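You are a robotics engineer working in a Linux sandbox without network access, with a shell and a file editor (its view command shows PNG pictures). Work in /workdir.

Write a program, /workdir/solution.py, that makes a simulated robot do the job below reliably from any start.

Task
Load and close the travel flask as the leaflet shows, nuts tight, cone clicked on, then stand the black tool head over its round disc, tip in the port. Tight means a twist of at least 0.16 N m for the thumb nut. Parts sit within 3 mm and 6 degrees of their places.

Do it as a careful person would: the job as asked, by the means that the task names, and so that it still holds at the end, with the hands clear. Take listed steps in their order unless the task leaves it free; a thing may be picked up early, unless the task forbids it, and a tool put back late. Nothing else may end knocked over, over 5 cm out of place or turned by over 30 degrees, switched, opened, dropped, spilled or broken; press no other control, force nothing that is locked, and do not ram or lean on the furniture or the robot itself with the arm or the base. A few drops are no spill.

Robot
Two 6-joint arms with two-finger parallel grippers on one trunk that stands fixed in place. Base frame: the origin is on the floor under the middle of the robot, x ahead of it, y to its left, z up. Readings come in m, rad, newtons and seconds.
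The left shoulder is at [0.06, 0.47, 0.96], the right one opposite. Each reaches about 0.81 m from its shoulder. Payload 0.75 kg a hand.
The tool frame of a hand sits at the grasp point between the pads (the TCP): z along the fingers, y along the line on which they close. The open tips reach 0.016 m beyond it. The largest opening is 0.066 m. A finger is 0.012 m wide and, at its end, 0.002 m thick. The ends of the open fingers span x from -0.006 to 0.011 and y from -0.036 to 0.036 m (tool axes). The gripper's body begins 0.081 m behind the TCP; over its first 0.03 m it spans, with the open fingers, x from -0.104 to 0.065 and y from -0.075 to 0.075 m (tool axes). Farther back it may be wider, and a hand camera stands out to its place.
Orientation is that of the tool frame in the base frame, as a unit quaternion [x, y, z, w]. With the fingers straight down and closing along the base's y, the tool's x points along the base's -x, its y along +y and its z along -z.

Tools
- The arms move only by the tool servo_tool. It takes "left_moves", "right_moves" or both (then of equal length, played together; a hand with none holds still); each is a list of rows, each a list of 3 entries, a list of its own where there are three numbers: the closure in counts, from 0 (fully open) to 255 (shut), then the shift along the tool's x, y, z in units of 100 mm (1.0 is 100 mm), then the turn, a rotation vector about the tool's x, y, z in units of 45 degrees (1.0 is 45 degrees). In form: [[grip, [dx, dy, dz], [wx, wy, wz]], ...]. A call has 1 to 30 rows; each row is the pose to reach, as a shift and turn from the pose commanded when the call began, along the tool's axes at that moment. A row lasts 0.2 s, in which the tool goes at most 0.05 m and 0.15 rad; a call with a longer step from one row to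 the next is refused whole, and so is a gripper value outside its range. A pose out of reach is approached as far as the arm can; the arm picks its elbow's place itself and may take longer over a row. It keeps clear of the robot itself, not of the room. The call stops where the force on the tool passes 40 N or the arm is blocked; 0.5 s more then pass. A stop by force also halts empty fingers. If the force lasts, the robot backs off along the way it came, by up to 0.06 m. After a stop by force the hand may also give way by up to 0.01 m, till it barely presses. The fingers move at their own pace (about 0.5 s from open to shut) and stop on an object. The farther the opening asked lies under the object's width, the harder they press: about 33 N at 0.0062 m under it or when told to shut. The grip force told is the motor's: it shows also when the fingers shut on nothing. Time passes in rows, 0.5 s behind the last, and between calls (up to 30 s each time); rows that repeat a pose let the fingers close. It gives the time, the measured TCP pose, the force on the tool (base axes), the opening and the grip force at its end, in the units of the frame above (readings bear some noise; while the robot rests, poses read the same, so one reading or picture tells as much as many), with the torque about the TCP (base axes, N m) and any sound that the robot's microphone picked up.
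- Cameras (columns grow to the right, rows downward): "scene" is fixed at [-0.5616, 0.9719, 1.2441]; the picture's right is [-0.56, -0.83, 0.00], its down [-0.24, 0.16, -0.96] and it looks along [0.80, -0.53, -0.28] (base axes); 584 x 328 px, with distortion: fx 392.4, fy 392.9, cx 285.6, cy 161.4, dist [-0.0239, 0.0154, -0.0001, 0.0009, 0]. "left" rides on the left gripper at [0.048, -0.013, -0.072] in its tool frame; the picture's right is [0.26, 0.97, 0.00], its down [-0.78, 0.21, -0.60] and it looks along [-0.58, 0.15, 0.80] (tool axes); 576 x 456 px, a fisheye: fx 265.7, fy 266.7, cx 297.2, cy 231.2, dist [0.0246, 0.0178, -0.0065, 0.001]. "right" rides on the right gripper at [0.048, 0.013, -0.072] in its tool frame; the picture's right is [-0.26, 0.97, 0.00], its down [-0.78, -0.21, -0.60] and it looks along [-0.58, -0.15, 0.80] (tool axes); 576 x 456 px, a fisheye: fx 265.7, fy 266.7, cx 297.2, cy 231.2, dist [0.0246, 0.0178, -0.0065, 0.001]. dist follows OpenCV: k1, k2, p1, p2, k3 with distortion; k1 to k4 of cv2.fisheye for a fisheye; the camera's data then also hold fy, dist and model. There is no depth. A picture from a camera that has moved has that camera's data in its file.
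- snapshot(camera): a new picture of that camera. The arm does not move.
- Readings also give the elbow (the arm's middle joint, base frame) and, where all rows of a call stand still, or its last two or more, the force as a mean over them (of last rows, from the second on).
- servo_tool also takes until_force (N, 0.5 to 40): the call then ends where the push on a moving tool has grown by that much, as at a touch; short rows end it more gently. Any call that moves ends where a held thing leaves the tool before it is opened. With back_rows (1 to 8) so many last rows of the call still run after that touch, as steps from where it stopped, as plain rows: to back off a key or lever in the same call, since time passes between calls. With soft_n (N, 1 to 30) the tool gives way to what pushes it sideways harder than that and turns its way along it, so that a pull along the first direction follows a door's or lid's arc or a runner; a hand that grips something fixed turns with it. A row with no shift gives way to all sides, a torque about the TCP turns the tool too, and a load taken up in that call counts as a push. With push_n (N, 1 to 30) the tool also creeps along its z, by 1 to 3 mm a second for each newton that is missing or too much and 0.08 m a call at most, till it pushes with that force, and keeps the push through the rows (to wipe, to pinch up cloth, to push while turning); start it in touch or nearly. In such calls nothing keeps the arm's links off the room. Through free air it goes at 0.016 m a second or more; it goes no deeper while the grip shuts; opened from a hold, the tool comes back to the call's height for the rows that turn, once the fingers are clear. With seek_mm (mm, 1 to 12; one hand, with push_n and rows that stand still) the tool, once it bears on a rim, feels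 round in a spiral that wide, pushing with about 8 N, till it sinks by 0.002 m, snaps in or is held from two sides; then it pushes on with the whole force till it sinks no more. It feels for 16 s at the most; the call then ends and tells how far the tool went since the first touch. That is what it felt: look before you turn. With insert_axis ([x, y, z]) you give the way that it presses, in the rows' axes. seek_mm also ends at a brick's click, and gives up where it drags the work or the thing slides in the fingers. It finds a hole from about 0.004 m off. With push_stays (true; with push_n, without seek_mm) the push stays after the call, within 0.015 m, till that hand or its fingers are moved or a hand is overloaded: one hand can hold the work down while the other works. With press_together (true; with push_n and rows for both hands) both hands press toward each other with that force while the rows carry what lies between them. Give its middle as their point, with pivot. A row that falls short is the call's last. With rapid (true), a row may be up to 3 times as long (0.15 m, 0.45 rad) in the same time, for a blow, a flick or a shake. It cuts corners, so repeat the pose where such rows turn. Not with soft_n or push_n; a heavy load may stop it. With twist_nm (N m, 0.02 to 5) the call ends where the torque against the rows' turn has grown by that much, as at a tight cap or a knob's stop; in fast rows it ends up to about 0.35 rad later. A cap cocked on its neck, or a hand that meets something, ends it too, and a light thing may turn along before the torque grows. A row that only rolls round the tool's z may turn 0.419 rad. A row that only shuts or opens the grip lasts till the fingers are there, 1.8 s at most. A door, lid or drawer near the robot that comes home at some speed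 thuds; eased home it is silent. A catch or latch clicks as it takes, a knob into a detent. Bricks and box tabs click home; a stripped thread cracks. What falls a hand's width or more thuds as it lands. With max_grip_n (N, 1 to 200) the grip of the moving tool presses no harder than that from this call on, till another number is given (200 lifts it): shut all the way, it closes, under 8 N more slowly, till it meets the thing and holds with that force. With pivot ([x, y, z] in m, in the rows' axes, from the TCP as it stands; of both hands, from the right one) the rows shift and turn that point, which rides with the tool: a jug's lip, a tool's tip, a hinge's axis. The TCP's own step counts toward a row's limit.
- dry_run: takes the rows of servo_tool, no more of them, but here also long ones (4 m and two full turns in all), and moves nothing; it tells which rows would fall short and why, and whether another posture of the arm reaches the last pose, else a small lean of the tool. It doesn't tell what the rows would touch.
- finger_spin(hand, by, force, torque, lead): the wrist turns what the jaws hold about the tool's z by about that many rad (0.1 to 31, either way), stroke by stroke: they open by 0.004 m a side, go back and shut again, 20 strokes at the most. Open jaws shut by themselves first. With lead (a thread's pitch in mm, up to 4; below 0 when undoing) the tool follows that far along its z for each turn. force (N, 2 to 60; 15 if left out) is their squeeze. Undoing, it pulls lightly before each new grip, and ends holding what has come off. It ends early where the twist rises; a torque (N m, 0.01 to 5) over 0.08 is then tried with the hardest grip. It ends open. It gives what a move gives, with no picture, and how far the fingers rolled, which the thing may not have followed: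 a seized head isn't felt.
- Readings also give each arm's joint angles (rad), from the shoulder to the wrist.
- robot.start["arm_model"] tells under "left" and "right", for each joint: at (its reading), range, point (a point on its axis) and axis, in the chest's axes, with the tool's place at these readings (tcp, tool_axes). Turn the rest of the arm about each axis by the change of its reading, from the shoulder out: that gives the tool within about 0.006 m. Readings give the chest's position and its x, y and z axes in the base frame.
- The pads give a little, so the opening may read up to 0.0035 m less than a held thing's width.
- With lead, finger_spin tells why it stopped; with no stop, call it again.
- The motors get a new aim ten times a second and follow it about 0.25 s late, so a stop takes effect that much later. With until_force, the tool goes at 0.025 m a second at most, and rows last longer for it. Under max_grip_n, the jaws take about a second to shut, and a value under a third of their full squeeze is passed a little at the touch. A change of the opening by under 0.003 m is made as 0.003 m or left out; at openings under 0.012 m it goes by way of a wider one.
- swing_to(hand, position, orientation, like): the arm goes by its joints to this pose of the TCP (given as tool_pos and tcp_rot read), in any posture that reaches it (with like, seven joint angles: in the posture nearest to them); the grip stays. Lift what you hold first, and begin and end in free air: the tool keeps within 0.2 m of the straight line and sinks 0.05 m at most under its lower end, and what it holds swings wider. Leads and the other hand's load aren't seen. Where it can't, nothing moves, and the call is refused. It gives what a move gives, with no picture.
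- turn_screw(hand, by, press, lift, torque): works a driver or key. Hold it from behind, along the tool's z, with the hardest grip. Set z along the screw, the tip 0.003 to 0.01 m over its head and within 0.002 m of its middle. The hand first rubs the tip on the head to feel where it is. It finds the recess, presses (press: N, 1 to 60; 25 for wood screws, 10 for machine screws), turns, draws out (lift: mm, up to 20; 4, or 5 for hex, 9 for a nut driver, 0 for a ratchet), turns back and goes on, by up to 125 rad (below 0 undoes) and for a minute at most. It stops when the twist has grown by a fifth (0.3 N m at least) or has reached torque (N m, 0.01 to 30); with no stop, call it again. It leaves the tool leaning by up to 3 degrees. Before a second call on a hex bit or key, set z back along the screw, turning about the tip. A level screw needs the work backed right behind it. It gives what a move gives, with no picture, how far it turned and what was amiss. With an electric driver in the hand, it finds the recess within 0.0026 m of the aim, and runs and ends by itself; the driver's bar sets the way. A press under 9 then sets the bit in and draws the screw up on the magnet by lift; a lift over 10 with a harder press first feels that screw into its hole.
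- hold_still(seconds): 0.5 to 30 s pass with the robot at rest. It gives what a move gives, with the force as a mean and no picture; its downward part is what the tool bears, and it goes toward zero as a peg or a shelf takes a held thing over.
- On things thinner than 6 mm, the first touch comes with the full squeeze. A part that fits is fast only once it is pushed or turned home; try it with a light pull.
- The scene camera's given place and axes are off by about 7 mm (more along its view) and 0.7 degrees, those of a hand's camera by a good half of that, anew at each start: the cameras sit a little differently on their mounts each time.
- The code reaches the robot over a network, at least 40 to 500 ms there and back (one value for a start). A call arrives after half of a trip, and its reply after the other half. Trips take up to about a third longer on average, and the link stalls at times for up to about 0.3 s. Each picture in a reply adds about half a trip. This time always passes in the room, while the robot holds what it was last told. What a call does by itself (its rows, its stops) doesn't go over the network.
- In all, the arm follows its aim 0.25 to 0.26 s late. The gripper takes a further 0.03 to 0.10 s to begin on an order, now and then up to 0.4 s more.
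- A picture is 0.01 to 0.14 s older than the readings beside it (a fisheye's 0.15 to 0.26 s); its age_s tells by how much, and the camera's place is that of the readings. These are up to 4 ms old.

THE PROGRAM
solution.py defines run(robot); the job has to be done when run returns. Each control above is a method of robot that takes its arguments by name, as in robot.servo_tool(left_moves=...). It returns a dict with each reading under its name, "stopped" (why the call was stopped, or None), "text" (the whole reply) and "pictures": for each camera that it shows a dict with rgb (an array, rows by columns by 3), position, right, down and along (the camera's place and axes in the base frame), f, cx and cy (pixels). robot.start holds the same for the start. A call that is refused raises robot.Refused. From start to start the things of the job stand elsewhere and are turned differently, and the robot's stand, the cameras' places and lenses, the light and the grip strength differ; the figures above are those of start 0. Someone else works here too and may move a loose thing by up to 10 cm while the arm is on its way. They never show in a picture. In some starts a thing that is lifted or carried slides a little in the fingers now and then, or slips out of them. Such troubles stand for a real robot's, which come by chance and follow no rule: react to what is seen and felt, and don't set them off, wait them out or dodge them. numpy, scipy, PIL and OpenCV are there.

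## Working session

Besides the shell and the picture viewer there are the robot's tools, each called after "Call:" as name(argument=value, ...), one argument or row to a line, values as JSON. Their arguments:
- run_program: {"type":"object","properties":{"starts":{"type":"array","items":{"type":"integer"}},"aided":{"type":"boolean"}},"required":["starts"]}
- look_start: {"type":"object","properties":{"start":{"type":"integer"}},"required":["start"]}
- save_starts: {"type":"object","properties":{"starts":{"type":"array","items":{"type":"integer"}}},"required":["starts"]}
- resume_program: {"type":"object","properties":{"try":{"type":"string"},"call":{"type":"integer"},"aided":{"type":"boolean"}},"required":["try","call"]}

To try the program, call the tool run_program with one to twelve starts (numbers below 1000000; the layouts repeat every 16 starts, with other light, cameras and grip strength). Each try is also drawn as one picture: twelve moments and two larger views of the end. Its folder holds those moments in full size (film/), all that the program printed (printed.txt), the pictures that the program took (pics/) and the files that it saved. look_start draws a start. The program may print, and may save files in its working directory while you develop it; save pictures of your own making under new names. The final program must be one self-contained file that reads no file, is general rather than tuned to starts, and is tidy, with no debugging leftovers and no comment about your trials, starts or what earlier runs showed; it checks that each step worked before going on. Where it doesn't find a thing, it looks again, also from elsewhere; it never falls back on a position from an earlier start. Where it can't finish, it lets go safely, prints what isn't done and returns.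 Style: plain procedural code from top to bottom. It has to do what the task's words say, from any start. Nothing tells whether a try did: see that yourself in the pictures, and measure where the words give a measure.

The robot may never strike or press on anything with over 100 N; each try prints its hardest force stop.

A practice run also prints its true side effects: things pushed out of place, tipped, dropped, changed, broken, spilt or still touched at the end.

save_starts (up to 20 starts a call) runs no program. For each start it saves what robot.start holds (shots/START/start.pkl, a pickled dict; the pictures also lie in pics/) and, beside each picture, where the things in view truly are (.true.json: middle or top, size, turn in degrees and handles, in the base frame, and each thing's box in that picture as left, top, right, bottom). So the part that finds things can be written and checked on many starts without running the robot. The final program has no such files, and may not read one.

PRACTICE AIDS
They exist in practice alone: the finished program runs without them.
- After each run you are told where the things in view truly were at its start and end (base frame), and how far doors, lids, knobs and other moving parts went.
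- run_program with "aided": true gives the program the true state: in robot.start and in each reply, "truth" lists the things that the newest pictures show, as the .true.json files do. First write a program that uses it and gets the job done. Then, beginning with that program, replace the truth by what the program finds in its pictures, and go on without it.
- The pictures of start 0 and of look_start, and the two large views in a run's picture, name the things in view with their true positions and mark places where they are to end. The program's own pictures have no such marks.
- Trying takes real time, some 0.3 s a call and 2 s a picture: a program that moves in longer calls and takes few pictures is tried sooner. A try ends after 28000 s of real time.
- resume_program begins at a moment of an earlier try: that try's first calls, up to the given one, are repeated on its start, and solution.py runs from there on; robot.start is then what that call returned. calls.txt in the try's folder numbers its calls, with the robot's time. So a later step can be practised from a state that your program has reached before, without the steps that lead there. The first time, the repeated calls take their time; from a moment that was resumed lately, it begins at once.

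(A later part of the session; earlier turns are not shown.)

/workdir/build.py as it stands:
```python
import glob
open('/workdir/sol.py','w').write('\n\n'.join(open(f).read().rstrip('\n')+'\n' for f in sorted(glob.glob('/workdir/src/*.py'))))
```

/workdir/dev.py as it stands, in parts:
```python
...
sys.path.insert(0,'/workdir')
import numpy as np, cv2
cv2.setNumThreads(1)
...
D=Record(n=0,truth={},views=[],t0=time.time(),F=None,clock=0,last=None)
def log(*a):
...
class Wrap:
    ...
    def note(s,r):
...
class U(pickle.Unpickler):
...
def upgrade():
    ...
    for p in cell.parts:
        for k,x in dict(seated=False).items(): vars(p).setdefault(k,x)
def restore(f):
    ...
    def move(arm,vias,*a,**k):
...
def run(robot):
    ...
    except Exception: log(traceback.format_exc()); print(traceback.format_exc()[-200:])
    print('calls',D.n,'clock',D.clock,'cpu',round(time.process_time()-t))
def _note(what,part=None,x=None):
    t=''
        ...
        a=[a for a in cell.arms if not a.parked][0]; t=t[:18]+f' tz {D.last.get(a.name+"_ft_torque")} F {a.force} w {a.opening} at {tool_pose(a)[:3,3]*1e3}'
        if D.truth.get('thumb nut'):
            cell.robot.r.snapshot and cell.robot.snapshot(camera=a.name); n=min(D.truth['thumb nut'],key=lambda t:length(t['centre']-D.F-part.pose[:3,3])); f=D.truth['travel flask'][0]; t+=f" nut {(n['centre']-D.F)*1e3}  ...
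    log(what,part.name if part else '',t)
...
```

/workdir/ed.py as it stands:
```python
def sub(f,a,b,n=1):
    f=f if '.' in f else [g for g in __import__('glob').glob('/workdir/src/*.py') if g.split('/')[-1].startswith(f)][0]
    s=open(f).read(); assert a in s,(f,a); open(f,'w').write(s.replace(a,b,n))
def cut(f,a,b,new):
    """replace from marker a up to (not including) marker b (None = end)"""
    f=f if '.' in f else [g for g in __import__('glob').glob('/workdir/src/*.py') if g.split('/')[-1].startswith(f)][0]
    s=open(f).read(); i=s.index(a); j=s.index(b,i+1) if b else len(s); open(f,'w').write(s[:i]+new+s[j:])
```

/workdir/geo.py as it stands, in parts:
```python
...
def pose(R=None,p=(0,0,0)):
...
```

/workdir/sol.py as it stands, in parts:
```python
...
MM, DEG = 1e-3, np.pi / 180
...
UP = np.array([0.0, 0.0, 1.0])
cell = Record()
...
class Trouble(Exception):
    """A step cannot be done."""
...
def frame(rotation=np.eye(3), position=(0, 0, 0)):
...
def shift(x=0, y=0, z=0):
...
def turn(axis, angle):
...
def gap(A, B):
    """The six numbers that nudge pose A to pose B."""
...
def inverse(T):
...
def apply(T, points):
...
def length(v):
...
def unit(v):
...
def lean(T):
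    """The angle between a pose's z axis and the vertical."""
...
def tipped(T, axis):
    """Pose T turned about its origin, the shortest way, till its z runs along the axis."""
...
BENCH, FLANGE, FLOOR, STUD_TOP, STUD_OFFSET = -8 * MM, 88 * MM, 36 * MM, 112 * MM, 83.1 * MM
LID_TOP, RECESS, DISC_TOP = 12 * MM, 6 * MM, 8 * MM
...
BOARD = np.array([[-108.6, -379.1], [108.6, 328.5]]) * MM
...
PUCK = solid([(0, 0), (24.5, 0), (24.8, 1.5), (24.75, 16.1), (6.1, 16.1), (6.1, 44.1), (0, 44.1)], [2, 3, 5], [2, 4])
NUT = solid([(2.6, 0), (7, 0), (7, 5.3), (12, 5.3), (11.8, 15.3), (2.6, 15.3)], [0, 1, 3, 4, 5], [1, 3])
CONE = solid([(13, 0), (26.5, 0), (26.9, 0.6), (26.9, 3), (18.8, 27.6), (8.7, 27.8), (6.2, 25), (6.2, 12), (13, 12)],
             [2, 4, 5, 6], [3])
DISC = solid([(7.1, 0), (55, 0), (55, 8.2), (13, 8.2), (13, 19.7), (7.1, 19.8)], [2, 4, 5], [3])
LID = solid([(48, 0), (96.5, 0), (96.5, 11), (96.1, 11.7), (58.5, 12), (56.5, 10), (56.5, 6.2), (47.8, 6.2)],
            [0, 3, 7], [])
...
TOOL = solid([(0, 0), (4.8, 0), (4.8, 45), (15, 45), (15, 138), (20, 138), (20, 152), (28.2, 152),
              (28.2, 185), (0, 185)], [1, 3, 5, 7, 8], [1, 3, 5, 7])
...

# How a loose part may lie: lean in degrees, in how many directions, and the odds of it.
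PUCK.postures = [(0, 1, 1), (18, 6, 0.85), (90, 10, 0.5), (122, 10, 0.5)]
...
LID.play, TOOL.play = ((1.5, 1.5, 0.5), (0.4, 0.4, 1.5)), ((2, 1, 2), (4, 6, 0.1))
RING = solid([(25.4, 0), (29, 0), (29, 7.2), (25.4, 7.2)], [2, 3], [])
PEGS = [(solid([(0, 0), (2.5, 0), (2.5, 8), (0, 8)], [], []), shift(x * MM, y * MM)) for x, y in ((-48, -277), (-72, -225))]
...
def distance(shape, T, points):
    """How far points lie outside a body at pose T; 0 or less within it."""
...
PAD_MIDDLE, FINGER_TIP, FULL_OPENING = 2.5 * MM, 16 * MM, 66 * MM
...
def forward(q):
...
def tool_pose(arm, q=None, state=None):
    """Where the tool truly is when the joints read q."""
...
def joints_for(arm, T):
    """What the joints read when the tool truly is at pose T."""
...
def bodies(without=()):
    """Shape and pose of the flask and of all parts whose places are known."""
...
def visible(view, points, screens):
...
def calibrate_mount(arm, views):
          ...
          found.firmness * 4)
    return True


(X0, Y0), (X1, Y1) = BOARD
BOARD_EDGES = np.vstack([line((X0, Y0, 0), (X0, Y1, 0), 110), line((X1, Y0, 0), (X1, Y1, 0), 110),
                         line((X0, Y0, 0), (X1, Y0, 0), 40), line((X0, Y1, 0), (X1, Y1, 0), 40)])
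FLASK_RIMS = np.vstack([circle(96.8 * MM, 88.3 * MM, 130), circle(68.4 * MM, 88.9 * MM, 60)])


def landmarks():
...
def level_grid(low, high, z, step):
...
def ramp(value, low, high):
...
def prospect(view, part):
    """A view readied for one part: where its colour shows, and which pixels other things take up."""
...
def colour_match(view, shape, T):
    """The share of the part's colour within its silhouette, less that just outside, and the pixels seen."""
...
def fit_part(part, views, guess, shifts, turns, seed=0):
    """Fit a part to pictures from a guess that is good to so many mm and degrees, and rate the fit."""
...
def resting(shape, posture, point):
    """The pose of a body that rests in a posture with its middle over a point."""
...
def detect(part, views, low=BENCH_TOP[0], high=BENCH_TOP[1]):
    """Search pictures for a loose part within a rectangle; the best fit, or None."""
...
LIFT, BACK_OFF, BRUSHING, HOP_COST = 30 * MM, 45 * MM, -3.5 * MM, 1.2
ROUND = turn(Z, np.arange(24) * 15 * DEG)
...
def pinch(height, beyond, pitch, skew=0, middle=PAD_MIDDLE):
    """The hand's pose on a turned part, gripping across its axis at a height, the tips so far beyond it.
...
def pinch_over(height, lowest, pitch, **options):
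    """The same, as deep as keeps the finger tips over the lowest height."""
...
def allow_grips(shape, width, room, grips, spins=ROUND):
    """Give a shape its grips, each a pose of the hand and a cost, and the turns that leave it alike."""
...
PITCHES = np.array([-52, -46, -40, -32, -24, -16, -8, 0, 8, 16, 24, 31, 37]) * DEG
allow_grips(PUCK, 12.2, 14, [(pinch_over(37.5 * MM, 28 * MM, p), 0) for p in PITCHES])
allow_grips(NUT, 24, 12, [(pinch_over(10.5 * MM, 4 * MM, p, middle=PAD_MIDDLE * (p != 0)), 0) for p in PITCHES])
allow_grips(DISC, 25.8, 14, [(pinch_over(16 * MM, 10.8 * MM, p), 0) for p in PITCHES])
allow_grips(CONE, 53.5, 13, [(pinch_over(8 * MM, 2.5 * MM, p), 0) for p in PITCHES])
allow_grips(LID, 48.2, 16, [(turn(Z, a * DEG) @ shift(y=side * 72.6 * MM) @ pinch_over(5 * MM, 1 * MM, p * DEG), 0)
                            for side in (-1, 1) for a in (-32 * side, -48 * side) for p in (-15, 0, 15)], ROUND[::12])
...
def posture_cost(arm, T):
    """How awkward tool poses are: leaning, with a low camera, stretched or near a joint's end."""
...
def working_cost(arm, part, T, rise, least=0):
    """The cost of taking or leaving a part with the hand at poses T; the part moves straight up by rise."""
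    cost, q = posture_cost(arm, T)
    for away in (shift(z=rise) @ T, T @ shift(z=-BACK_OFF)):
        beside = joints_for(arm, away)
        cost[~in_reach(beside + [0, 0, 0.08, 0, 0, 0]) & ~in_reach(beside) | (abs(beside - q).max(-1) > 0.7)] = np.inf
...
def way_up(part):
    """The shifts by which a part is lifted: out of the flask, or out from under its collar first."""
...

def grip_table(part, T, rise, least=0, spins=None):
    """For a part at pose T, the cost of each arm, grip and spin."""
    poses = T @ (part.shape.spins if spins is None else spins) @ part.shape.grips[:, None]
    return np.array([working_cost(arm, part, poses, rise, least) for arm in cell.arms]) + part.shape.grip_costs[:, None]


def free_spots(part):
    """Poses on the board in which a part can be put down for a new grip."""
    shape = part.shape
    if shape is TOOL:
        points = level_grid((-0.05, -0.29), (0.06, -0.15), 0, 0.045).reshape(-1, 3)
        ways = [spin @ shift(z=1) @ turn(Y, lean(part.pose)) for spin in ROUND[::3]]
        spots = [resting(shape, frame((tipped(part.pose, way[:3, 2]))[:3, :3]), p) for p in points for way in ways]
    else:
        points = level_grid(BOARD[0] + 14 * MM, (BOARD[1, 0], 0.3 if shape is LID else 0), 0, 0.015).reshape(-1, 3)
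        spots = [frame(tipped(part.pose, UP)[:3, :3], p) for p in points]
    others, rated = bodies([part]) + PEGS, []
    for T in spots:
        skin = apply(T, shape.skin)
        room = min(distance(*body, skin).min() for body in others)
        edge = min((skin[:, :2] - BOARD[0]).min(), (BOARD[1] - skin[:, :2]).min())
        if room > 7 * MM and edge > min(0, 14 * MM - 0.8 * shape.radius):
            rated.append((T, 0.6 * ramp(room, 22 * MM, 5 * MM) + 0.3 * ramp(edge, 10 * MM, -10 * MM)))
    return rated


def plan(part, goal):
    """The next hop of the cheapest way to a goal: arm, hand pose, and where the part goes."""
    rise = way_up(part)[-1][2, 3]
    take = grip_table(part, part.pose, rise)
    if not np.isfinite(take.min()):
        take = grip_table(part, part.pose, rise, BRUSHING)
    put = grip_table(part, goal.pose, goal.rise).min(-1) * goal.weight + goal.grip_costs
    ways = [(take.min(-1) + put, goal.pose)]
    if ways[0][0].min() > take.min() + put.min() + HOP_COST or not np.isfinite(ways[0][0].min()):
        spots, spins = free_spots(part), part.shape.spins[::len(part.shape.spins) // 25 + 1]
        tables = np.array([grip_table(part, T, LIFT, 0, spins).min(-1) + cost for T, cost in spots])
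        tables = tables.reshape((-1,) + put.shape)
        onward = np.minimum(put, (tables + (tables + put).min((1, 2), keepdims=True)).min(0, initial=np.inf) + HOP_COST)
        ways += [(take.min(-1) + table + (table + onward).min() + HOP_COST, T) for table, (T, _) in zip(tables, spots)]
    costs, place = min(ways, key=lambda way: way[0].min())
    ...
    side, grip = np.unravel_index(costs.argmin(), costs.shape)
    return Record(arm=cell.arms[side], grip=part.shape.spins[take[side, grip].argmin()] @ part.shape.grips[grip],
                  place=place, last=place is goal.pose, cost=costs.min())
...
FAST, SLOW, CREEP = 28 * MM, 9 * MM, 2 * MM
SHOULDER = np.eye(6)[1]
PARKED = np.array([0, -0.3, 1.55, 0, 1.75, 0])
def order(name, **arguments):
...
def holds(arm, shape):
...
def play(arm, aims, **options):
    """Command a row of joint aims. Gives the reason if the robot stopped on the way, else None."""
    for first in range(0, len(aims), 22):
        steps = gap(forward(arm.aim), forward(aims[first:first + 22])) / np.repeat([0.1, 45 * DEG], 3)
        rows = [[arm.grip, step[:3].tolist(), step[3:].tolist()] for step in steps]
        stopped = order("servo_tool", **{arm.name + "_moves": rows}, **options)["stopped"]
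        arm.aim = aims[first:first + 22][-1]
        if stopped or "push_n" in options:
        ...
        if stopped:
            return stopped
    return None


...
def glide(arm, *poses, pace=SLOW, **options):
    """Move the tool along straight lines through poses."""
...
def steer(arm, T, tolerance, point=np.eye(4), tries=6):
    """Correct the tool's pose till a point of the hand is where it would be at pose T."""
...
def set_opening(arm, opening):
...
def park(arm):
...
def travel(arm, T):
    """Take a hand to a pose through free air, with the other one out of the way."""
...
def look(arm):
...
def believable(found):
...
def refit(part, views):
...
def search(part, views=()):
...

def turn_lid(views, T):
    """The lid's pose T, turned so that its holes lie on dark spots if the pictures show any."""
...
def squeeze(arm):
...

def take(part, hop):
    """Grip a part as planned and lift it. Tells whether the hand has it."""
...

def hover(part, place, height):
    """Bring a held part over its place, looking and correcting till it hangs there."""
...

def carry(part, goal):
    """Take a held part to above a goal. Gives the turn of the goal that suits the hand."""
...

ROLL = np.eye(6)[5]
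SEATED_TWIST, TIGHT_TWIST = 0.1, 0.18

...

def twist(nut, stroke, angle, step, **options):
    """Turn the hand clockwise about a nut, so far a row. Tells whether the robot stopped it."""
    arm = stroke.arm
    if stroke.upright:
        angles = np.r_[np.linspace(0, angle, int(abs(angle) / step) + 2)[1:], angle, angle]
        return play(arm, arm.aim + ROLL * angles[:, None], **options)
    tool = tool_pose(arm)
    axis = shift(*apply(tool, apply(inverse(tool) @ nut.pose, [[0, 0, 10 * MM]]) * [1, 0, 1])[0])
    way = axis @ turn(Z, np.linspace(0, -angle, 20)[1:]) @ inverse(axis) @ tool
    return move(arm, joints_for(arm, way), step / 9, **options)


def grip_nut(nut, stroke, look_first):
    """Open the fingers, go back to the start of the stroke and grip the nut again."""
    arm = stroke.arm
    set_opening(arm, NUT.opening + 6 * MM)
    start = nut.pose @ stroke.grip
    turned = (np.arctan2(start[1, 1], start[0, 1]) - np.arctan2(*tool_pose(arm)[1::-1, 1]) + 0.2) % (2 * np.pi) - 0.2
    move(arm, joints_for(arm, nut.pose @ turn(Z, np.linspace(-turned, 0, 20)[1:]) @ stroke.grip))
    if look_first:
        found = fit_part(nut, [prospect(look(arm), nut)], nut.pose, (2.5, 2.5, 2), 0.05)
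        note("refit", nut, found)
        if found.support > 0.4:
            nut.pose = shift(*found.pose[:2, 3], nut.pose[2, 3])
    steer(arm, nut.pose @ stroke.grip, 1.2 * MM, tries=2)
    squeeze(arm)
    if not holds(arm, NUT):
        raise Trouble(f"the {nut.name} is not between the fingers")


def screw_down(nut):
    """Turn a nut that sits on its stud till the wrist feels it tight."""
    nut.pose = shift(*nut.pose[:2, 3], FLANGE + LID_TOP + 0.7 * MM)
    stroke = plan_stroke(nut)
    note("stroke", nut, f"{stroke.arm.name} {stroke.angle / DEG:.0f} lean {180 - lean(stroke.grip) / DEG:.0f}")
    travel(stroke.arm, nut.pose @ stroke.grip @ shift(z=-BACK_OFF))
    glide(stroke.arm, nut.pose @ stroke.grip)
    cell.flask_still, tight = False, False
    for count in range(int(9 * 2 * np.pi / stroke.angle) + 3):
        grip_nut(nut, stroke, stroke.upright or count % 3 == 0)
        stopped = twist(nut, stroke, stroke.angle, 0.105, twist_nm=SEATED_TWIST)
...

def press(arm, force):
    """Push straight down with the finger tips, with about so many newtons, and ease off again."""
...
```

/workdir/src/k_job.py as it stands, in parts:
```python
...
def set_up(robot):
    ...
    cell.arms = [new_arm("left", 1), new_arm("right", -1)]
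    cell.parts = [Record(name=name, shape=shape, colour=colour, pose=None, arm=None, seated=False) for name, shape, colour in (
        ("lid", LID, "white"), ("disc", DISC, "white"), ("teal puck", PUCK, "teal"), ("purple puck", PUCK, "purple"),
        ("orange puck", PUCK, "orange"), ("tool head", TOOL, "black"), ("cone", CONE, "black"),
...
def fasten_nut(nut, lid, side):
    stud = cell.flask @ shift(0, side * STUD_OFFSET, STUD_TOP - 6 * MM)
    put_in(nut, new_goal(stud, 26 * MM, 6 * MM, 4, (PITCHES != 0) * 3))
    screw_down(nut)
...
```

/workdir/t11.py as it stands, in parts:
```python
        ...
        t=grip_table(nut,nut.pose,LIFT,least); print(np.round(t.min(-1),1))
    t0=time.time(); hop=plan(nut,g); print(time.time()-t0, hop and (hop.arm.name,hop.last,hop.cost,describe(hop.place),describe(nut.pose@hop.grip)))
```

```bash
cd /workdir && export OMP_NUM_THREADS=1 && python3 - <<'EOF'
from ed import *
# ---- shapes: tidy definition of each part's traits
cut('b','# How a loose part may lie','RING = solid','''
def describe_part(shape, weight, postures, tries, wobble, rests=(), play=((1.2, 0.5, 0.6), (0.7, 3, 0.1))):
    """Give a shape the traits of a loose part.

    postures are the ways it may be found lying: lean in degrees, in how many directions, and the
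    odds. So many guesses at its pose are tried, each good to wobble degrees. rests are the leans at
    which it can be let go while it is set upright, and play the mm and degrees by which it shifts
    in a closing hand.
    """
    vars(shape).update(weight=weight, postures=postures, tries=tries, wobble=wobble, rests=rests, play=play)


describe_part(PUCK, 0.8, [(0, 1, 1), (18, 6, 0.85), (90, 10, 0.5), (122, 10, 0.5)], 12, 8, (45, 90))
describe_part(NUT, 0.3, [(0, 1, 1), (45, 8, 0.7), (90, 8, 0.7), (180, 1, 0.6), (135, 8, 0.4)], 40, 12, (46, 100))
describe_part(CONE, 0.5, [(0, 1, 1), (16, 6, 0.7), (180, 1, 0.5), (108, 10, 0.4)], 14, 7, (45, 108))
describe_part(DISC, 1.1, [(0, 1, 1)], 3, 3)
describe_part(LID, 2.8, [(0, 1, 1)], 3, 2, play=((1.5, 1.5, 0.5), (0.4, 0.4, 1.5)))
describe_part(TOOL, 2, [(83, 48, 1)], 10, 3, play=((2, 1, 2), (4, 6, 0.1)))

''')
# ---- grips for parts that lie on their sides
sub('f','''allow_grips(PUCK, 12.2, 14, [(pinch_over(37.5 * MM, 28 * MM, p), 0) for p in PITCHES])
allow_grips(NUT, 24, 12, [(pinch_over(10.5 * MM, 4 * MM, p, middle=PAD_MIDDLE * (p != 0)), 0) for p in PITCHES])
''','''# Grips from the side or from below, for parts that have fallen over.
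SIDEWAYS = np.array([side * angle for angle in (64, 78, 92, 115, 140) for side in (-1, 1)]) * DEG
allow_grips(PUCK, 12.2, 14, [(pinch_over(37.5 * MM, 28 * MM, p), 0) for p in PITCHES]
            + [(pinch(37.5 * MM, 5 * MM, p), 1) for p in SIDEWAYS[:6]])
allow_grips(NUT, 24, 12, [(pinch_over(10.5 * MM, 4 * MM, p, middle=PAD_MIDDLE * (p != 0)), 0) for p in PITCHES]
            + [(pinch(10.5 * MM, 5 * MM if abs(p) < 2 else 1.5 * MM, p), 0.3) for p in SIDEWAYS])
''')
sub('f','''allow_grips(CONE, 53.5, 13, [(pinch_over(8 * MM, 2.5 * MM, p), 0) for p in PITCHES])''',
'''allow_grips(CONE, 53.5, 13, [(pinch_over(8 * MM, 2.5 * MM, p), 0) for p in PITCHES]
            + [(pinch(2 * MM, 6 * MM, p), 1) for p in SIDEWAYS])''')
cut('f','def grip_table','def plan(','''def grip_table(part, T, rise, least=0, spins=None):
    """For a part at pose T, the cost of each arm, grip and spin."""
    poses = T @ (part.shape.spins if spins is None else spins) @ part.shape.grips[:, None]
    return np.array([working_cost(arm, part, poses, rise, least) for arm in cell.arms]) + part.shape.grip_costs[:, None]


def free_spots(part):
    """Poses on the board in which a part can be put down for a new grip, each with a cost."""
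    shape, leaning = part.shape, lean(part.pose) / DEG
    spots, tilts = [], [tilt for tilt in shape.rests if tilt < leaning + 15 and leaning > 55]
    if shape is TOOL:
        tilts = [leaning]
    else:
        points = level_grid(BOARD[0] + 14 * MM, (BOARD[1, 0], 0.3 if shape is LID else 0), 0, 0.03 if tilts else 0.015)
        spots = [frame(tipped(part.pose, UP)[:3, :3], point) for point in points.reshape(-1, 3)]
    for point in level_grid((-0.05, -0.29), (0.06, -0.15), 0, 0.045).reshape(-1, 3):
        axes = [(spin @ turn(Y, tilt * DEG))[:3, 2] for spin in ROUND[::3] for tilt in tilts]
        spots += [resting(shape, frame(tipped(part.pose, axis)[:3, :3]), point) for axis in axes]
    others, rated = bodies([part]) + PEGS, []
    for T in spots:
        skin = apply(T, shape.skin)
        room = min(distance(*body, skin).min() for body in others)
        edge = min((skin[:, :2] - BOARD[0]).min(), (BOARD[1] - skin[:, :2]).min())
        if room > 7 * MM and edge > min(0, 14 * MM - 0.8 * shape.radius):
            rated.append((T, 0.6 * ramp(room, 22 * MM, 5 * MM) + 0.3 * ramp(edge, 10 * MM, -10 * MM)))
    return rated


def take_table(part):
    """The cost of each arm, grip and spin for a part where it lies; grips like those that failed cost more."""
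    rise, poses = way_up(part)[-1][2, 3], part.pose @ part.shape.spins @ part.shape.grips[:, None]
    table = grip_table(part, part.pose, rise)
    if not np.isfinite(table.min()):
        table = grip_table(part, part.pose, rise, BRUSHING)
    for arm, T in part.failed_grips:
        table[arm is cell.arms[1] and 1 or 0] += 2 * ramp(length(gap(T, poses.reshape(-1, 4, 4)) * [30, 30, 30, 1, 1, 1]),
                                                         0.8, 0).reshape(poses.shape[:2])
    return table


''')
sub('f','''    for arm, T in part.failed_grips:
        table[arm is cell.arms[1] and 1 or 0] += 2 * ramp(length(gap(T, poses.reshape(-1, 4, 4)) * [30, 30, 30, 1, 1, 1]),
                                                         0.8, 0).reshape(poses.shape[:2])
''','''    for side, T in part.failed_grips:
        unlike = length(gap(T, poses.reshape(-1, 4, 4)) * [30, 30, 30, 1, 1, 1])
        table[side] += 2 * ramp(unlike, 0.8, 0).reshape(poses.shape[:2])
''')
sub('f','''    rise = way_up(part)[-1][2, 3]
    take = grip_table(part, part.pose, rise)
    if not np.isfinite(take.min()):
        take = grip_table(part, part.pose, rise, BRUSHING)
    put =''','''    take = take_table(part)
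    put =''')
sub('f','return Record(arm=cell.arms[side], grip=','return Record(side=side, grip=')
sub('f','''    cost, q = posture_cost(arm, T)
    for away in''','''    cost, q = posture_cost(arm, T)
    cost[lean(T) < 95 * DEG] = np.inf
    for away in''')
# ---- falling short counts as a stop
sub('g','''        stopped = order("servo_tool", **{arm.name + "_moves": rows}, **options)["stopped"]
''','''        reply = order("servo_tool", **{arm.name + "_moves": rows}, **options)
        stopped = reply["stopped"] or "out of reach" in reply["text"]
''')
sub('g','Gives the reason if the robot stopped on the way, else None.','Tells whether the robot stopped on the way.')
sub('g','''            return stopped
    return None
''','''            return True
    return False


def roll(arm, angle, step, **options):
    """Turn only the wrist's last joint, so far a row. Tells whether the robot stopped on the way."""
    angles = np.r_[np.linspace(0, angle, int(abs(angle) / step) + 2)[1:], angle, angle]
    return play(arm, arm.aim + ROLL * angles[:, None], **options)
''')
sub('g','SHOULDER = np.eye(6)[1]','SHOULDER, ROLL = np.eye(6)[[1, 5]]')
sub('g','''/ np.repeat([0.1, 45 * DEG], 3)
''','''
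        steps[:, 5] = np.unwrap(steps[:, 5]) if length(steps[:, :5]).max() < 1e-9 else steps[:, 5]
        steps = np.round(steps / np.repeat([0.1, 45 * DEG], 3), 6)
''')
sub('g','''forward(aims[first:first + 22])) 
''','''forward(aims[first:first + 22]))
''')
EOF
python3 build.py; sed -n '/^def play/,/^def densely/p' sol.py; python3 - <<'EOF'
from dev import *
print(NUT.grips.shape)
EOF
```

```text
def play(arm, aims, **options):
    """Command a row of joint aims. Tells whether the robot stopped on the way."""
    for first in range(0, len(aims), 22):
        steps = gap(forward(arm.aim), forward(aims[first:first + 22]))
        steps[:, 5] = np.unwrap(steps[:, 5]) if length(steps[:, :5]).max() < 1e-9 else steps[:, 5]
        steps = np.round(steps / np.repeat([0.1, 45 * DEG], 3), 6)
        rows = [[arm.grip, step[:3].tolist(), step[3:].tolist()] for step in steps]
        reply = order("servo_tool", **{arm.name + "_moves": rows}, **options)
        stopped = reply["stopped"] or "out of reach" in reply["text"]
        arm.aim = aims[first:first + 22][-1]
        if stopped or "push_n" in options:
            lose_aim(arm)
        if arm.part and not holds(arm, arm.part.shape):
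            raise Lost
        if stopped:
            return True
    return False


def roll(arm, angle, step, **options):
    """Turn only the wrist's last joint, so far a row. Tells whether the robot stopped on the way."""
    angles = np.r_[np.linspace(0, angle, int(abs(angle) / step) + 2)[1:], angle, angle]
    return play(arm, arm.aim + ROLL * angles[:, None], **options)


def densely(vias, count=24):
(23, 4, 4)
```

```bash
cd /workdir && export OMP_NUM_THREADS=1 && python3 - <<'EOF'
from ed import *
cut('i','def take(part, hop)','def hover(','''def reach_for(part, hop):
    """Bring the open fingers round a part, looking on the way. Tells whether all went as planned."""
    arm, planned = cell.arms[hop.side], part.pose
    set_opening(arm, part.shape.opening)
    travel(arm, part.pose @ hop.grip @ shift(z=-BACK_OFF))
    for away in (14 * MM, 0):
        view = look(arm)
        if not refit(part, [view]):
            search(part, [view])
            return False
        if length(gap(planned, part.pose) * [1, 1, 1, 0.04, 0.04, 0]) > 7 * MM or (away and others_moved(view, part)):
            return False
        glide(arm, part.pose @ hop.grip @ shift(z=-away))
    steer(arm, part.pose @ hop.grip, 1.3 * MM, tries=2)
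    return True


def take(part, hop):
    """Grip a part as planned and lift it. Tells whether the hand has it."""
    arm, shape = cell.arms[hop.side], part.shape
    if not reach_for(part, hop):
        return False
    miss = gap(part.pose @ hop.grip, tool_pose(arm))
    note("grip", part, miss)
    if length(miss[:3]) < 4.5 * MM:
        squeeze(arm)
    if not holds(arm, shape) or arm.grip < 255:
        part.failed_grips.append((hop.side, part.pose @ hop.grip))
        set_opening(arm, shape.opening)
        retreat(arm)
        return False
    part.in_hand = inverse(tool_pose(arm)) @ part.pose
    part.in_hand[Y, 3] = inverse(hop.grip)[Y, 3]
    if shape is not LID:
        part.in_hand = tipped(part.in_hand, unit(part.in_hand[:3, Z] * [1, 0, 1]))
        part.in_hand = part.in_hand @ turn(Z, np.arctan2(-part.in_hand[Y, X], part.in_hand[Y, Y]))
    part.gripped, part.arm, arm.part = part.in_hand, arm, part
    glide(arm, *(step @ tool_pose(arm) for step in way_up(part)))
    measure_in_hand(arm)
    return True


def best_turn(part, T, rise):
    """The turn of pose T in which the hand can best leave the part that it holds; None if there is none."""
    poses = T @ part.shape.spins
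    cost = working_cost(part.arm, part, poses @ inverse(part.in_hand), rise, BRUSHING)
    return poses[cost.argmin()] if np.isfinite(cost.min()) else None


''')
cut('i','def carry(',None,'''def carry(part, place, rise):
    """Take a held part to above a place. Gives the picture taken there."""
    travel(part.arm, shift(z=rise) @ place @ inverse(part.in_hand))
    return measure_in_hand(part.arm)


def set_down(part, wished):
    """Put a held part down on the board, as near to a wished pose as is free."""
    for _ in range(3):
        spots = sorted(free_spots(part), key=lambda spot: spot[1] + length(gap(wished, spot[0]) * [30, 30, 0, 3, 3, 0]))
        place = next((T for T in (best_turn(part, spot, LIFT) for spot, _ in spots) if T is not None), None)
        if place is None:
            raise Trouble(f"there is no room to put the {part.name} down")
        if not others_moved(carry(part, place, LIFT), part):
            break
    glide(part.arm, shift(z=5 * MM) @ place @ inverse(part.in_hand))
    sink(part, place)
    let_go(part.arm)


def fetch(part, goal):
    """Bring a part to above its goal, setting it down between grips if need be. Gives the turn of the goal to use."""
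    for _ in range(12):
        hop = plan(part, goal)
        if hop is None:
            raise Trouble(f"no hand can bring the {part.name} to its place")
        note("plan", part, f"{hop.side} last {hop.last} cost {hop.cost:.2f} to {hop.place[:3, 3] * 1000} {lean(hop.place) / DEG:.0f} lean {180 - lean(part.pose @ hop.grip) / DEG:.0f}")
        if not take(part, hop):
            continue
        place = best_turn(part, goal.pose, goal.rise) if hop.last else None
        if place is not None:
            carry(part, place, goal.rise)
            return place
        set_down(part, part.pose if hop.last else hop.place)
    raise Trouble(f"the {part.name} could not be gripped")
''')
sub('h','''def turn_lid(''','''def others_moved(view, but):
    """Whether a picture shows that other loose parts have been moved; their new places are kept."""
    moved = False
    for part in cell.parts:
        if part is but or part.pose is None or part.seated or length((part.pose - view.camera)[:3, 3]) > 0.25:
            continue
        seen, known = prospect(view, part), part.pose
        if (visible(view, apply(known, part.shape.skin), seen.others).mean() > 0.8
                and colour_match(seen, part.shape, known)[0] < 0.15 and not refit(part, [view])):
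            part.pose = None
            found = detect(part, [view], known[:2, 3] - 0.13, known[:2, 3] + 0.13)
            note("search other", part, found)
            part.pose = found.pose if believable(found) else known
            moved |= length((part.pose - known)[:2, 3]) > 10 * MM
    return moved


def turn_lid(''')
# ---- nuts
sub('j','''ROLL = np.eye(6)[5]
''','')
cut('j','def twist(','def press(','''def twist(nut, stroke, angle, step, **options):
    """Turn the hand clockwise about a nut, so far a row. Tells whether the robot stopped it."""
    arm = stroke.arm
    if stroke.upright:
        return roll(arm, angle, step, **options)
    tool = tool_pose(arm)
    axis = shift(*apply(tool, apply(inverse(tool) @ nut.pose, [[0, 0, 10 * MM]]) * [1, 0, 1])[0])
    way = axis @ turn(Z, np.linspace(0, -angle, 20)[1:]) @ inverse(axis) @ tool
    return move(arm, joints_for(arm, way), step / 9, **options)


def grip_nut(nut, stroke, look_first):
    """Open the fingers, go back to the start of the stroke and grip the nut again."""
    arm = stroke.arm
    set_opening(arm, NUT.opening + 6 * MM)
    start = nut.pose @ stroke.grip
    if stroke.upright:
        roll(arm, joints_for(arm, start)[5] - arm.q[5], 0.38)
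    else:
        turned = np.arctan2(*start[1::-1, Y]) - np.arctan2(*tool_pose(arm)[1::-1, Y])
        way = turn(Z, np.linspace(0.2 - (turned + 0.2) % (2 * np.pi), 0, 20)[1:])
        move(arm, joints_for(arm, nut.pose @ way @ stroke.grip))
    if look_first:
        found = fit_part(nut, [prospect(look(arm), nut)], nut.pose, (2.5, 2.5, 2), 0.05)
        note("refit", nut, found)
        if found.support > 0.4:
            nut.pose = shift(*found.pose[:2, 3], nut.pose[2, 3])
    steer(arm, nut.pose @ stroke.grip, 1.2 * MM, tries=2)
    squeeze(arm)
    if not holds(arm, NUT):
        raise Trouble(f"the {nut.name} is not between the fingers")


def screw_down(nut):
    """Turn a nut that sits on its stud till the wrist feels it tight."""
    nut.pose = shift(*nut.pose[:2, 3], FLANGE + LID_TOP + 0.7 * MM)
    stroke = plan_stroke(nut)
    note("stroke", nut, f"{stroke.arm.name} {stroke.angle / DEG:.0f} lean {180 - lean(stroke.grip) / DEG:.0f}")
    travel(stroke.arm, nut.pose @ stroke.grip @ shift(z=-BACK_OFF))
    glide(stroke.arm, nut.pose @ stroke.grip)
    cell.flask_still, tight, twists = False, False, list(TIGHT_TWISTS)
    for count in range(int(9 * 2 * np.pi / stroke.angle) + 3):
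        grip_nut(nut, stroke, stroke.upright or count % 3 == 0)
        running_free = 0 < count * stroke.angle < 3.5 * 2 * np.pi
        stopped = twist(nut, stroke, stroke.angle, 0.25 if running_free else 0.105, twist_nm=SEATED_TWIST)
        note("twisted", nut, stopped)
        if stopped and not running_free:
            grip_nut(nut, stroke, True)
            tight = twist(nut, stroke, 0.5, 0.02, twist_nm=twists.pop(0))
            note("twisted", nut, tight)
        if tight or not twists:
            twist(nut, stroke, 0.15, 0.02)
            break
    set_opening(stroke.arm, NUT.opening + 6 * MM)
    retreat(stroke.arm)
    if not tight:
        raise Trouble(f"the {nut.name} does not get tight")


''')
sub('j','SEATED_TWIST, TIGHT_TWIST = 0.1, 0.18','''# The twist that shows a nut to have reached the lid, and those asked of it in turn to call it tight.
SEATED_TWIST, TIGHT_TWISTS = 0.1, (0.18, 0.18, 0.17, 0.16, 0.16)''')
sub('k','4, (PITCHES != 0) * 3))','4, 3 * (lean(NUT.grips) < 179 * DEG)))')
sub('k','''[Record(name=name, shape=shape, colour=colour, pose=None, arm=None, seated=False) for name, shape, colour in (
''','''[Record(name=name, shape=shape, colour=colour, pose=None, arm=None, seated=False, failed_grips=[])
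                  for name, shape, colour in (
''')
s=open('src/k_job.py').read()
s+='''

def clear_hands():
    """Put down what a hand still holds, and take both hands away from the work."""
    for arm in cell.arms:
        try:
            if arm.part:
                set_down(arm.part, arm.part.pose)
        except (Trouble, Lost):
            drop_from_hand(arm)
        if not arm.parked:
            if arm.grip == 255:
                set_opening(arm, arm.opening + 12 * MM)
            park(arm)


def run(robot):
    set_up(robot)
    to_do = steps()
    try:
        while to_do:
            _, step, *arguments = to_do[0]
            step(*arguments)
            to_do.pop(0)
    except (Trouble, Lost, robot.Refused) as trouble:
        print(f"Stopped: {trouble}. Not done: {', '.join(name for name, *_ in to_do)}.")
    clear_hands()
'''
open('src/k_job.py','w').write(s)
sub('/workdir/dev.py',"dict(seated=False)","dict(seated=False,failed_grips=[])")
sub('/workdir/t11.py',"hop.arm.name","hop.side")
EOF
python3 build.py; python3 t11.py | grep -v '^ *\[' 
```

```text
runs/024_start0/ck/338.pkl [-116.6 -273.3    2.4] lean 82.4 az 180 [-0.3  0.3  0.2]Traceback (most recent call last):
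  File "/workdir/t11.py", line 7, in <module>
    t0=time.time(); hop=plan(nut,g); print(time.time()-t0, hop and (hop.side,hop.last,hop.cost,describe(hop.place),describe(nut.pose@hop.grip)))
                        ~~~~^^^^^^^
  File "/workdir/sol.py", line 934, in plan
    put = grip_table(part, goal.pose, goal.rise).min(-1) * goal.weight + goal.grip_costs
          ~~~~~~~~~~~~~~~~~~~~~~~~~~~~~~~~~~~~~~~~~~~~~~~~~~~~~~~~~~~~~^~~~~~~~~~~~~~~~~
ValueError: operands could not be broadcast together with shapes (2,23) (13,) 
```

```bash
cd /workdir && export OMP_NUM_THREADS=1 && sed -i 's/(PITCHES != 0) \* 3)/3 * (lean(NUT.grips) < 179 * DEG))/' t11.py && sed -i 's/^    for least in.*/    for least in (0,):/' t11.py && python3 t11.py
```

```text
runs/024_start0/ck/338.pkl [-116.6 -273.3    2.4] lean 82.4 az 180 [-0.3  0.3  0.2]
[[inf inf inf inf inf inf inf inf inf inf inf inf inf 0.8 1.  1.  0.9 inf inf inf inf inf inf]
 [inf inf inf inf inf inf inf inf inf inf inf inf inf 0.5 0.7 0.4 0.3 0.4 0.3 1.2 0.6 inf inf]]
6.430945158004761 (np.int64(1), False, np.float64(3.805706326649906), '[ -44.5 -245.     4.7] lean 46.0 az 180', '[-128.1 -273.3   15.1] lean 161.6 az -0')
runs/024_start3/ck/336.pkl [-114.4 -238.1   -3.7] lean 40.9 az 171 [-0.4  0.3  0.2]
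[[0.5 0.2 0.2 0.3 0.3 0.4 inf inf 1.3 0.8 0.4 0.3 0.2 inf inf inf inf inf inf inf inf inf inf]
 [0.3 0.2 0.2 0.2 0.2 0.4 inf inf 1.3 0.8 0.4 0.3 0.2 1.3 0.9 1.7 1.2 inf inf inf inf inf inf]]
15.037574052810669 (np.int64(1), False, np.float64(1.9092923435815639), '[ -49.6 -185.1    0. ] lean 0.0 az 171', '[-121.1 -238.4   16.7] lean 168.9 az 15')
```

```bash
cd /workdir && export OMP_NUM_THREADS=1 && python3 - <<'EOF'
from ed import *
sub('/workdir/dev.py',"        if D.truth.get('thumb nut'):\n            cell.robot.r.snapshot and cell.robot.snapshot(camera=a.name); n=","        if D.truth.get('thumb nut'):\n            n=")
sub('/workdir/dev.py',"print('calls',D.n,'clock',D.clock,'cpu',round(time.process_time()-t))","import resource; log('END calls',D.n,'clock',D.clock,'cpu',round(time.process_time()-t),'real',round(time.time()-D.t0),'MB',resource.getrusage(0).ru_maxrss//1000)")
sub('/workdir/dev.py',"import numpy as np, cv2","os.environ['OMP_NUM_THREADS']=os.environ['OPENBLAS_NUM_THREADS']='1'\nimport numpy as np, cv2")
EOF
python3 - <<'EOF'
import resource,runpy,io,contextlib
with contextlib.redirect_stdout(io.StringIO()): runpy.run_path('t11.py')
print(resource.getrusage(0).ru_maxrss//1000)
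EOF
free -m; df -h /workdir | tail -1; du -sh runs; du -sh runs/024_start0/*; nproc
```

```text
100
               total        used        free      shared  buff/cache   available
Mem:            3984         332        3612          13         261        3652
Swap:              0           0           0
/dev/vda        252G  2.3G   79G   3% /
864M	runs
8.0K	runs/024_start0/calls.txt
156K	runs/024_start0/ck
3.0M	runs/024_start0/film
1.4M	runs/024_start0/film.png
46M	runs/024_start0/lk
16K	runs/024_start0/log.txt
76K	runs/024_start0/moves.pkl
28M	runs/024_start0/pics
4.0K	runs/024_start0/printed.txt
4.0K	runs/024_start0/solution.py
1
```

Call:
run_program(
  starts=[32,33,34,35,36,39,40,42,44,45,46,47],
  aided=true,
)

```text
start 32: the program ran to its end; ended at 1245 s after 535 calls; force stops 0; side effects: none; picture: runs/026_start32/film.png
truly, at the start (base frame, m): orange mini puck middle [0.44, -0.128, 0.83], turned -180.0 degrees; purple mini puck middle [0.51, -0.209, 0.828], turned 44.0 degrees; teal mini puck middle [0.337, -0.16, 0.83], turned -90.0 degrees; small ring lid middle [0.415, 0.405, 0.814], turned -90.0 degrees; small round disc middle [0.46, -0.005, 0.818], turned -90.0 degrees; tool head middle [0.605, -0.004, 0.825], turned 147.0 degrees; thumb nut middle [0.292, -0.094, 0.812], turned 88.0 degrees; thumb nut middle [0.498, -0.115, 0.815], turned -50.0 degrees; port cone middle [0.347, 0.025, 0.821], turned -90.0 degrees; travel flask middle [0.415, 0.18, 0.864], turned -90.0 degrees; flask board middle [0.415, 0.155, 0.808], turned -90.0 degrees; x-ray lamp middle [0.564, -0.3, 0.885], turned -90.0 degrees; left shutter lamp middle [0.602, -0.223, 0.885], turned -90.0 degrees; right shutter lamp middle [0.549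, -0.376, 0.885], turned -90.0 degrees; left mirror knob middle [0.69, -0.237, 1.039], turned to 0.0 degrees (shut -150.0, open 150.0)
truly, at the end (base frame, m): small ring lid middle [0.412, 0.183, 0.902], turned -89.0 degrees; small round disc middle [0.411, 0.182, 0.912], turned 47.0 degrees; tool head middle [0.413, 0.178, 0.985], turned 108.0 degrees; thumb nut middle [0.412, 0.099, 0.915], turned 96.0 degrees; thumb nut middle [0.41, 0.265, 0.915], turned 42.0 degrees; port cone middle [0.411, 0.182, 0.924], turned -77.0 degrees; right shutter lamp middle [0.549, -0.376, 0.885], turned -90.0 degrees; small spot lamp middle [0.598, -0.515, 0.943], turned -90.0 degrees; x-ray lamp middle [0.564, -0.3, 0.885], turned -90.0 degrees; right mirror knob middle [0.695, -0.453, 1.033], turned to 40.0 degrees (shut -150.0, open 150.0); flask leaflet middle [0.434, 0.759, 0.933], turned -91.0 degrees; travel flask middle [0.411, 0.182, 0.864], turned -89.0 degrees; red sample pin middle [0.61, 0.419, 0.831], turned -90.0 degrees; left mirror knob middle [0.69, -0.237, 1.039], turned to 0.0 degrees (shut -150.0, open 150.0); left shutter lamp middle [0.602, -0.223, 0.885], turned -90.0 degrees; red sample puck middle [0.61, 0.44, 0.812], turned -90.0 degrees
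truly, parts that move: left mirror knob turns from -150 (shut) to 150 (open) degrees: 0 at the start, 0 to 0 on the way, 0 at the end; cream cable tag turns from -70 (shut) to 70 (open) degrees: -0 at the start, -0 to -0 on the way, -0 at the end; yellow cable tag turns from -70 (shut) to 70 (open) degrees: 0 at the start, 0 to 0 on the way, 0 at the end; right mirror knob turns from -150 (shut) to 150 (open) degrees: 40 at the start, 40 to 40 on the way, 40 at the end; right shutter button slides from 0 (shut) to 3 (open) mm: -0 at the start, -0 to -0 on the way, -0 at the end; scan button slides from 0 (shut) to 3 (open) mm: -0 at the start, -0 to -0 on the way, -0 at the end; left shutter button slides from 0 (shut) to 3 (open) mm: -0 at the start, -0 to -0 on the way, -0 at the end; cold stream switch turns from 0 (shut) to 90 (open) degrees: 90 at the start, 90 to 90 on the way, 90 at the end
ALL DONE

start 33: the program ran to its end; ended at 1408 s after 658 calls; force stops 0; side effects: none; picture: runs/026_start33/film.png
truly, at the start (base frame, m): orange mini puck middle [0.411, -0.291, 0.83], turned 126.0 degrees; purple mini puck middle [0.299, -0.312, 0.827], turned -100.0 degrees; teal mini puck middle [0.298, -0.202, 0.829], turned 102.0 degrees; small ring lid middle [0.415, 0.305, 0.814], turned -90.0 degrees; small round disc middle [0.46, -0.105, 0.818], turned -90.0 degrees; tool head middle [0.605, -0.104, 0.825], turned 147.0 degrees; thumb nut middle [0.31, -0.133, 0.815], turned 150.0 degrees; thumb nut middle [0.4, -0.214, 0.815], turned 115.0 degrees; port cone middle [0.347, -0.075, 0.821], turned -90.0 degrees; travel flask middle [0.415, 0.08, 0.864], turned -90.0 degrees; flask board middle [0.415, 0.055, 0.808], turned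 -90.0 degrees; x-ray lamp middle [0.563, -0.4, 0.885], turned -90.0 degrees; right shutter lamp middle [0.549, -0.476, 0.885], turned -90.0 degrees; left shutter lamp middle [0.602, -0.323, 0.885], turned -90.0 degrees; left mirror knob middle [0.69, -0.338, 1.039], turned to 0.0 degrees (shut -150.0, open 150.0); right mirror knob middle [0.695, -0.554, 1.033], turned to 40.0 degrees (shut -150.0, open 150.0)
truly, at the end (base frame, m): small ring lid middle [0.415, 0.079, 0.902], turned -91.0 degrees; small round disc middle [0.416, 0.079, 0.912], turned 167.0 degrees; tool head middle [0.414, 0.076, 0.985], turned 51.0 degrees; thumb nut middle [0.414, -0.004, 0.915], turned -148.0 degrees; thumb nut middle [0.415, 0.162, 0.915], turned 171.0 degrees; port cone middle [0.416, 0.079, 0.924], turned -29.0 degrees; right shutter lamp middle [0.549, -0.476, 0.885], turned -90.0 degrees; x-ray lamp middle [0.563, -0.4, 0.885], turned -90.0 degrees; flask leaflet middle [0.425, 0.662, 0.933], turned -91.0 degrees; small spot lamp middle [0.598, -0.616, 0.943], turned -90.0 degrees; cream cable tag middle [0.368, -0.654, 0.834], turned to -0.0 degrees (shut -70.0, open 70.0); yellow cable tag middle [0.381, -0.648, 0.825], turned to 0.0 degrees (shut -70.0, open 70.0); right mirror knob middle [0.695, -0.554, 1.033], turned to 40.0 degrees (shut -150.0, open 150.0); left shutter lamp middle [0.602, -0.323, 0.885], turned -90.0 degrees; yellow sample pin middle [0.598, 0.357, 0.831], turned -90.0 degrees; green sample pin middle [0.62, 0.429, 0.831], turned -90.0 degrees
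truly, parts that move: left mirror knob turns from -150 (shut) to 150 (open) degrees: 0 at the start, 0 to 0 on the way, 0 at the end; right mirror knob turns from -150 (shut) to 150 (open) degrees: 40 at the start, 40 to 40 on the way, 40 at the end; cream cable tag turns from -70 (shut) to 70 (open) degrees: -0 at the start, -0 to -0 on the way, -0 at the end; yellow cable tag turns from -70 (shut) to 70 (open) degrees: 0 at the start, 0 to 0 on the way, 0 at the end; x-ray off button slides from 0 (shut) to 3 (open) mm: -0 at the start, -0 to -0 on the way, -0 at the end; x-ray start button slides from 0 (shut) to 3 (open) mm: -0 at the start, -0 to -0 on the way, -0 at the end; scan button slides from 0 (shut) to 3 (open) mm: -0 at the start, -0 to -0 on the way, -0 at the end; right shutter button slides from 0 (shut) to 3 (open) mm: -0 at the start, -0 to -0 on the way, -0 at the end
ALL DONE

start 34: the program ran to its end; ended at 251 s after 122 calls; force stops 0; side effects: none; picture: runs/026_start34/film.png
truly, at the start (base frame, m): orange mini puck middle [0.515, -0.26, 0.83], turned -90.0 degrees; purple mini puck middle [0.582, -0.218, 0.83], turned 81.0 degrees; teal mini puck middle [0.406, -0.282, 0.83], turned 167.0 degrees; small ring lid middle [0.515, 0.305, 0.814], turned -90.0 degrees; small round disc middle [0.56, -0.105, 0.818], turned -90.0 degrees; tool head middle [0.705, -0.104, 0.825], turned 147.0 degrees; thumb nut middle [0.413, -0.157, 0.815], turned -52.0 degrees; thumb nut middle [0.467, -0.197, 0.815], turned -90.0 degrees; port cone middle [0.447, -0.075, 0.821], turned -90.0 degrees; travel flask middle [0.515, 0.08, 0.864], turned -90.0 degrees; flask board middle [0.515, 0.055, 0.808], turned -90.0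 degrees
truly, at the end (base frame, m): orange mini puck middle [0.515, -0.26, 0.83], turned -90.0 degrees; purple mini puck middle [0.432, -0.018, 0.833], turned 134.0 degrees; teal mini puck middle [0.498, 0.049, 0.866], turned 105.0 degrees; small ring lid middle [0.515, 0.305, 0.814], turned -90.0 degrees; small round disc middle [0.56, -0.105, 0.818], turned -90.0 degrees; tool head middle [0.705, -0.104, 0.825], turned 147.0 degrees; thumb nut middle [0.413, -0.157, 0.815], turned -52.0 degrees; thumb nut middle [0.467, -0.197, 0.815], turned -90.0 degrees; port cone middle [0.447, -0.075, 0.821], turned -90.0 degrees; travel flask middle [0.515, 0.08, 0.864], turned -90.0 degrees; flask board middle [0.515, 0.055, 0.808], turned -90.0 degrees; cream cable tag middle [0.468, -0.654, 0.834], turned to -0.0 degrees (shut -70.0, open 70.0); right shutter lamp middle [0.649, -0.476, 0.885], turned -90.0 degrees; yellow cable tag middle [0.481, -0.648, 0.825], turned to 0.0 degrees (shut -70.0, open 70.0); x-ray lamp middle [0.664, -0.4, 0.885], turned -90.0 degrees; left shutter lamp middle [0.702, -0.323, 0.885], turned -90.0 degrees
truly, parts that move: cream cable tag turns from -70 (shut) to 70 (open) degrees: -0 at the start, -0 to -0 on the way, -0 at the end; yellow cable tag turns from -70 (shut) to 70 (open) degrees: 0 at the start, 0 to 0 on the way, 0 at the end; x-ray off button slides from 0 (shut) to 3 (open) mm: -0 at the start, -0 to -0 on the way, -0 at the end; left mirror knob turns from -150 (shut) to 150 (open) degrees: 0 at the start, 0 to 0 on the way, 0 at the end; scan button slides from 0 (shut) to 3 (open) mm: -0 at the start, -0 to -0 on the way, -0 at the end; right shutter button slides from 0 (shut) to 3 (open) mm: -0 at the start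, -0 to -0 on the way, -0 at the end; left shutter button slides from 0 (shut) to 3 (open) mm: -0 at the start, -0 to -0 on the way, -0 at the end; right mirror knob turns from -150 (shut) to 150 (open) degrees: 40 at the start, 40 to 40 on the way, 40 at the end
lace = fetch(part, goal)
  File "/workdir/sol.py", line 1456, in fetch
    raise Trouble(f"no hand can bring the {part.name} to its place")
sol.Trouble: no hand can bring the purple puck to its place

start 35: the program ran to its end; ended at 1060 s after 528 calls; force stops 0; side effects: dw nut1 is still touched; picture: runs/026_start35/film.png
truly, at the start (base frame, m): orange mini puck middle [0.415, -0.16, 0.83], turned -90.0 degrees; purple mini puck middle [0.537, -0.18, 0.828], turned -33.0 degrees; teal mini puck middle [0.337, -0.16, 0.83], turned -90.0 degrees; small ring lid middle [0.415, 0.405, 0.814], turned -90.0 degrees; small round disc middle [0.46, -0.005, 0.818], turned -90.0 degrees; tool head middle [0.605, -0.004, 0.825], turned 147.0 degrees; thumb nut middle [0.295, -0.057, 0.81], turned -112.0 degrees; thumb nut middle [0.412, -0.105, 0.815], turned 0.0 degrees; port cone middle [0.313, 0.034, 0.821], turned -95.0 degrees; travel flask middle [0.415, 0.18, 0.864], turned -90.0 degrees; flask board middle [0.415, 0.155, 0.808], turned -90.0 degrees; x-ray lamp middle [0.564, -0.3, 0.885], turned -90.0 degrees; left shutter lamp middle [0.602, -0.223, 0.885], turned -90.0 degrees; right shutter lamp middle [0.549, -0.376, 0.885], turned -90.0 degrees; left mirror knob middle [0.69, -0.238, 1.039], turned to 0.0 degrees (shut -150.0, open 150.0)
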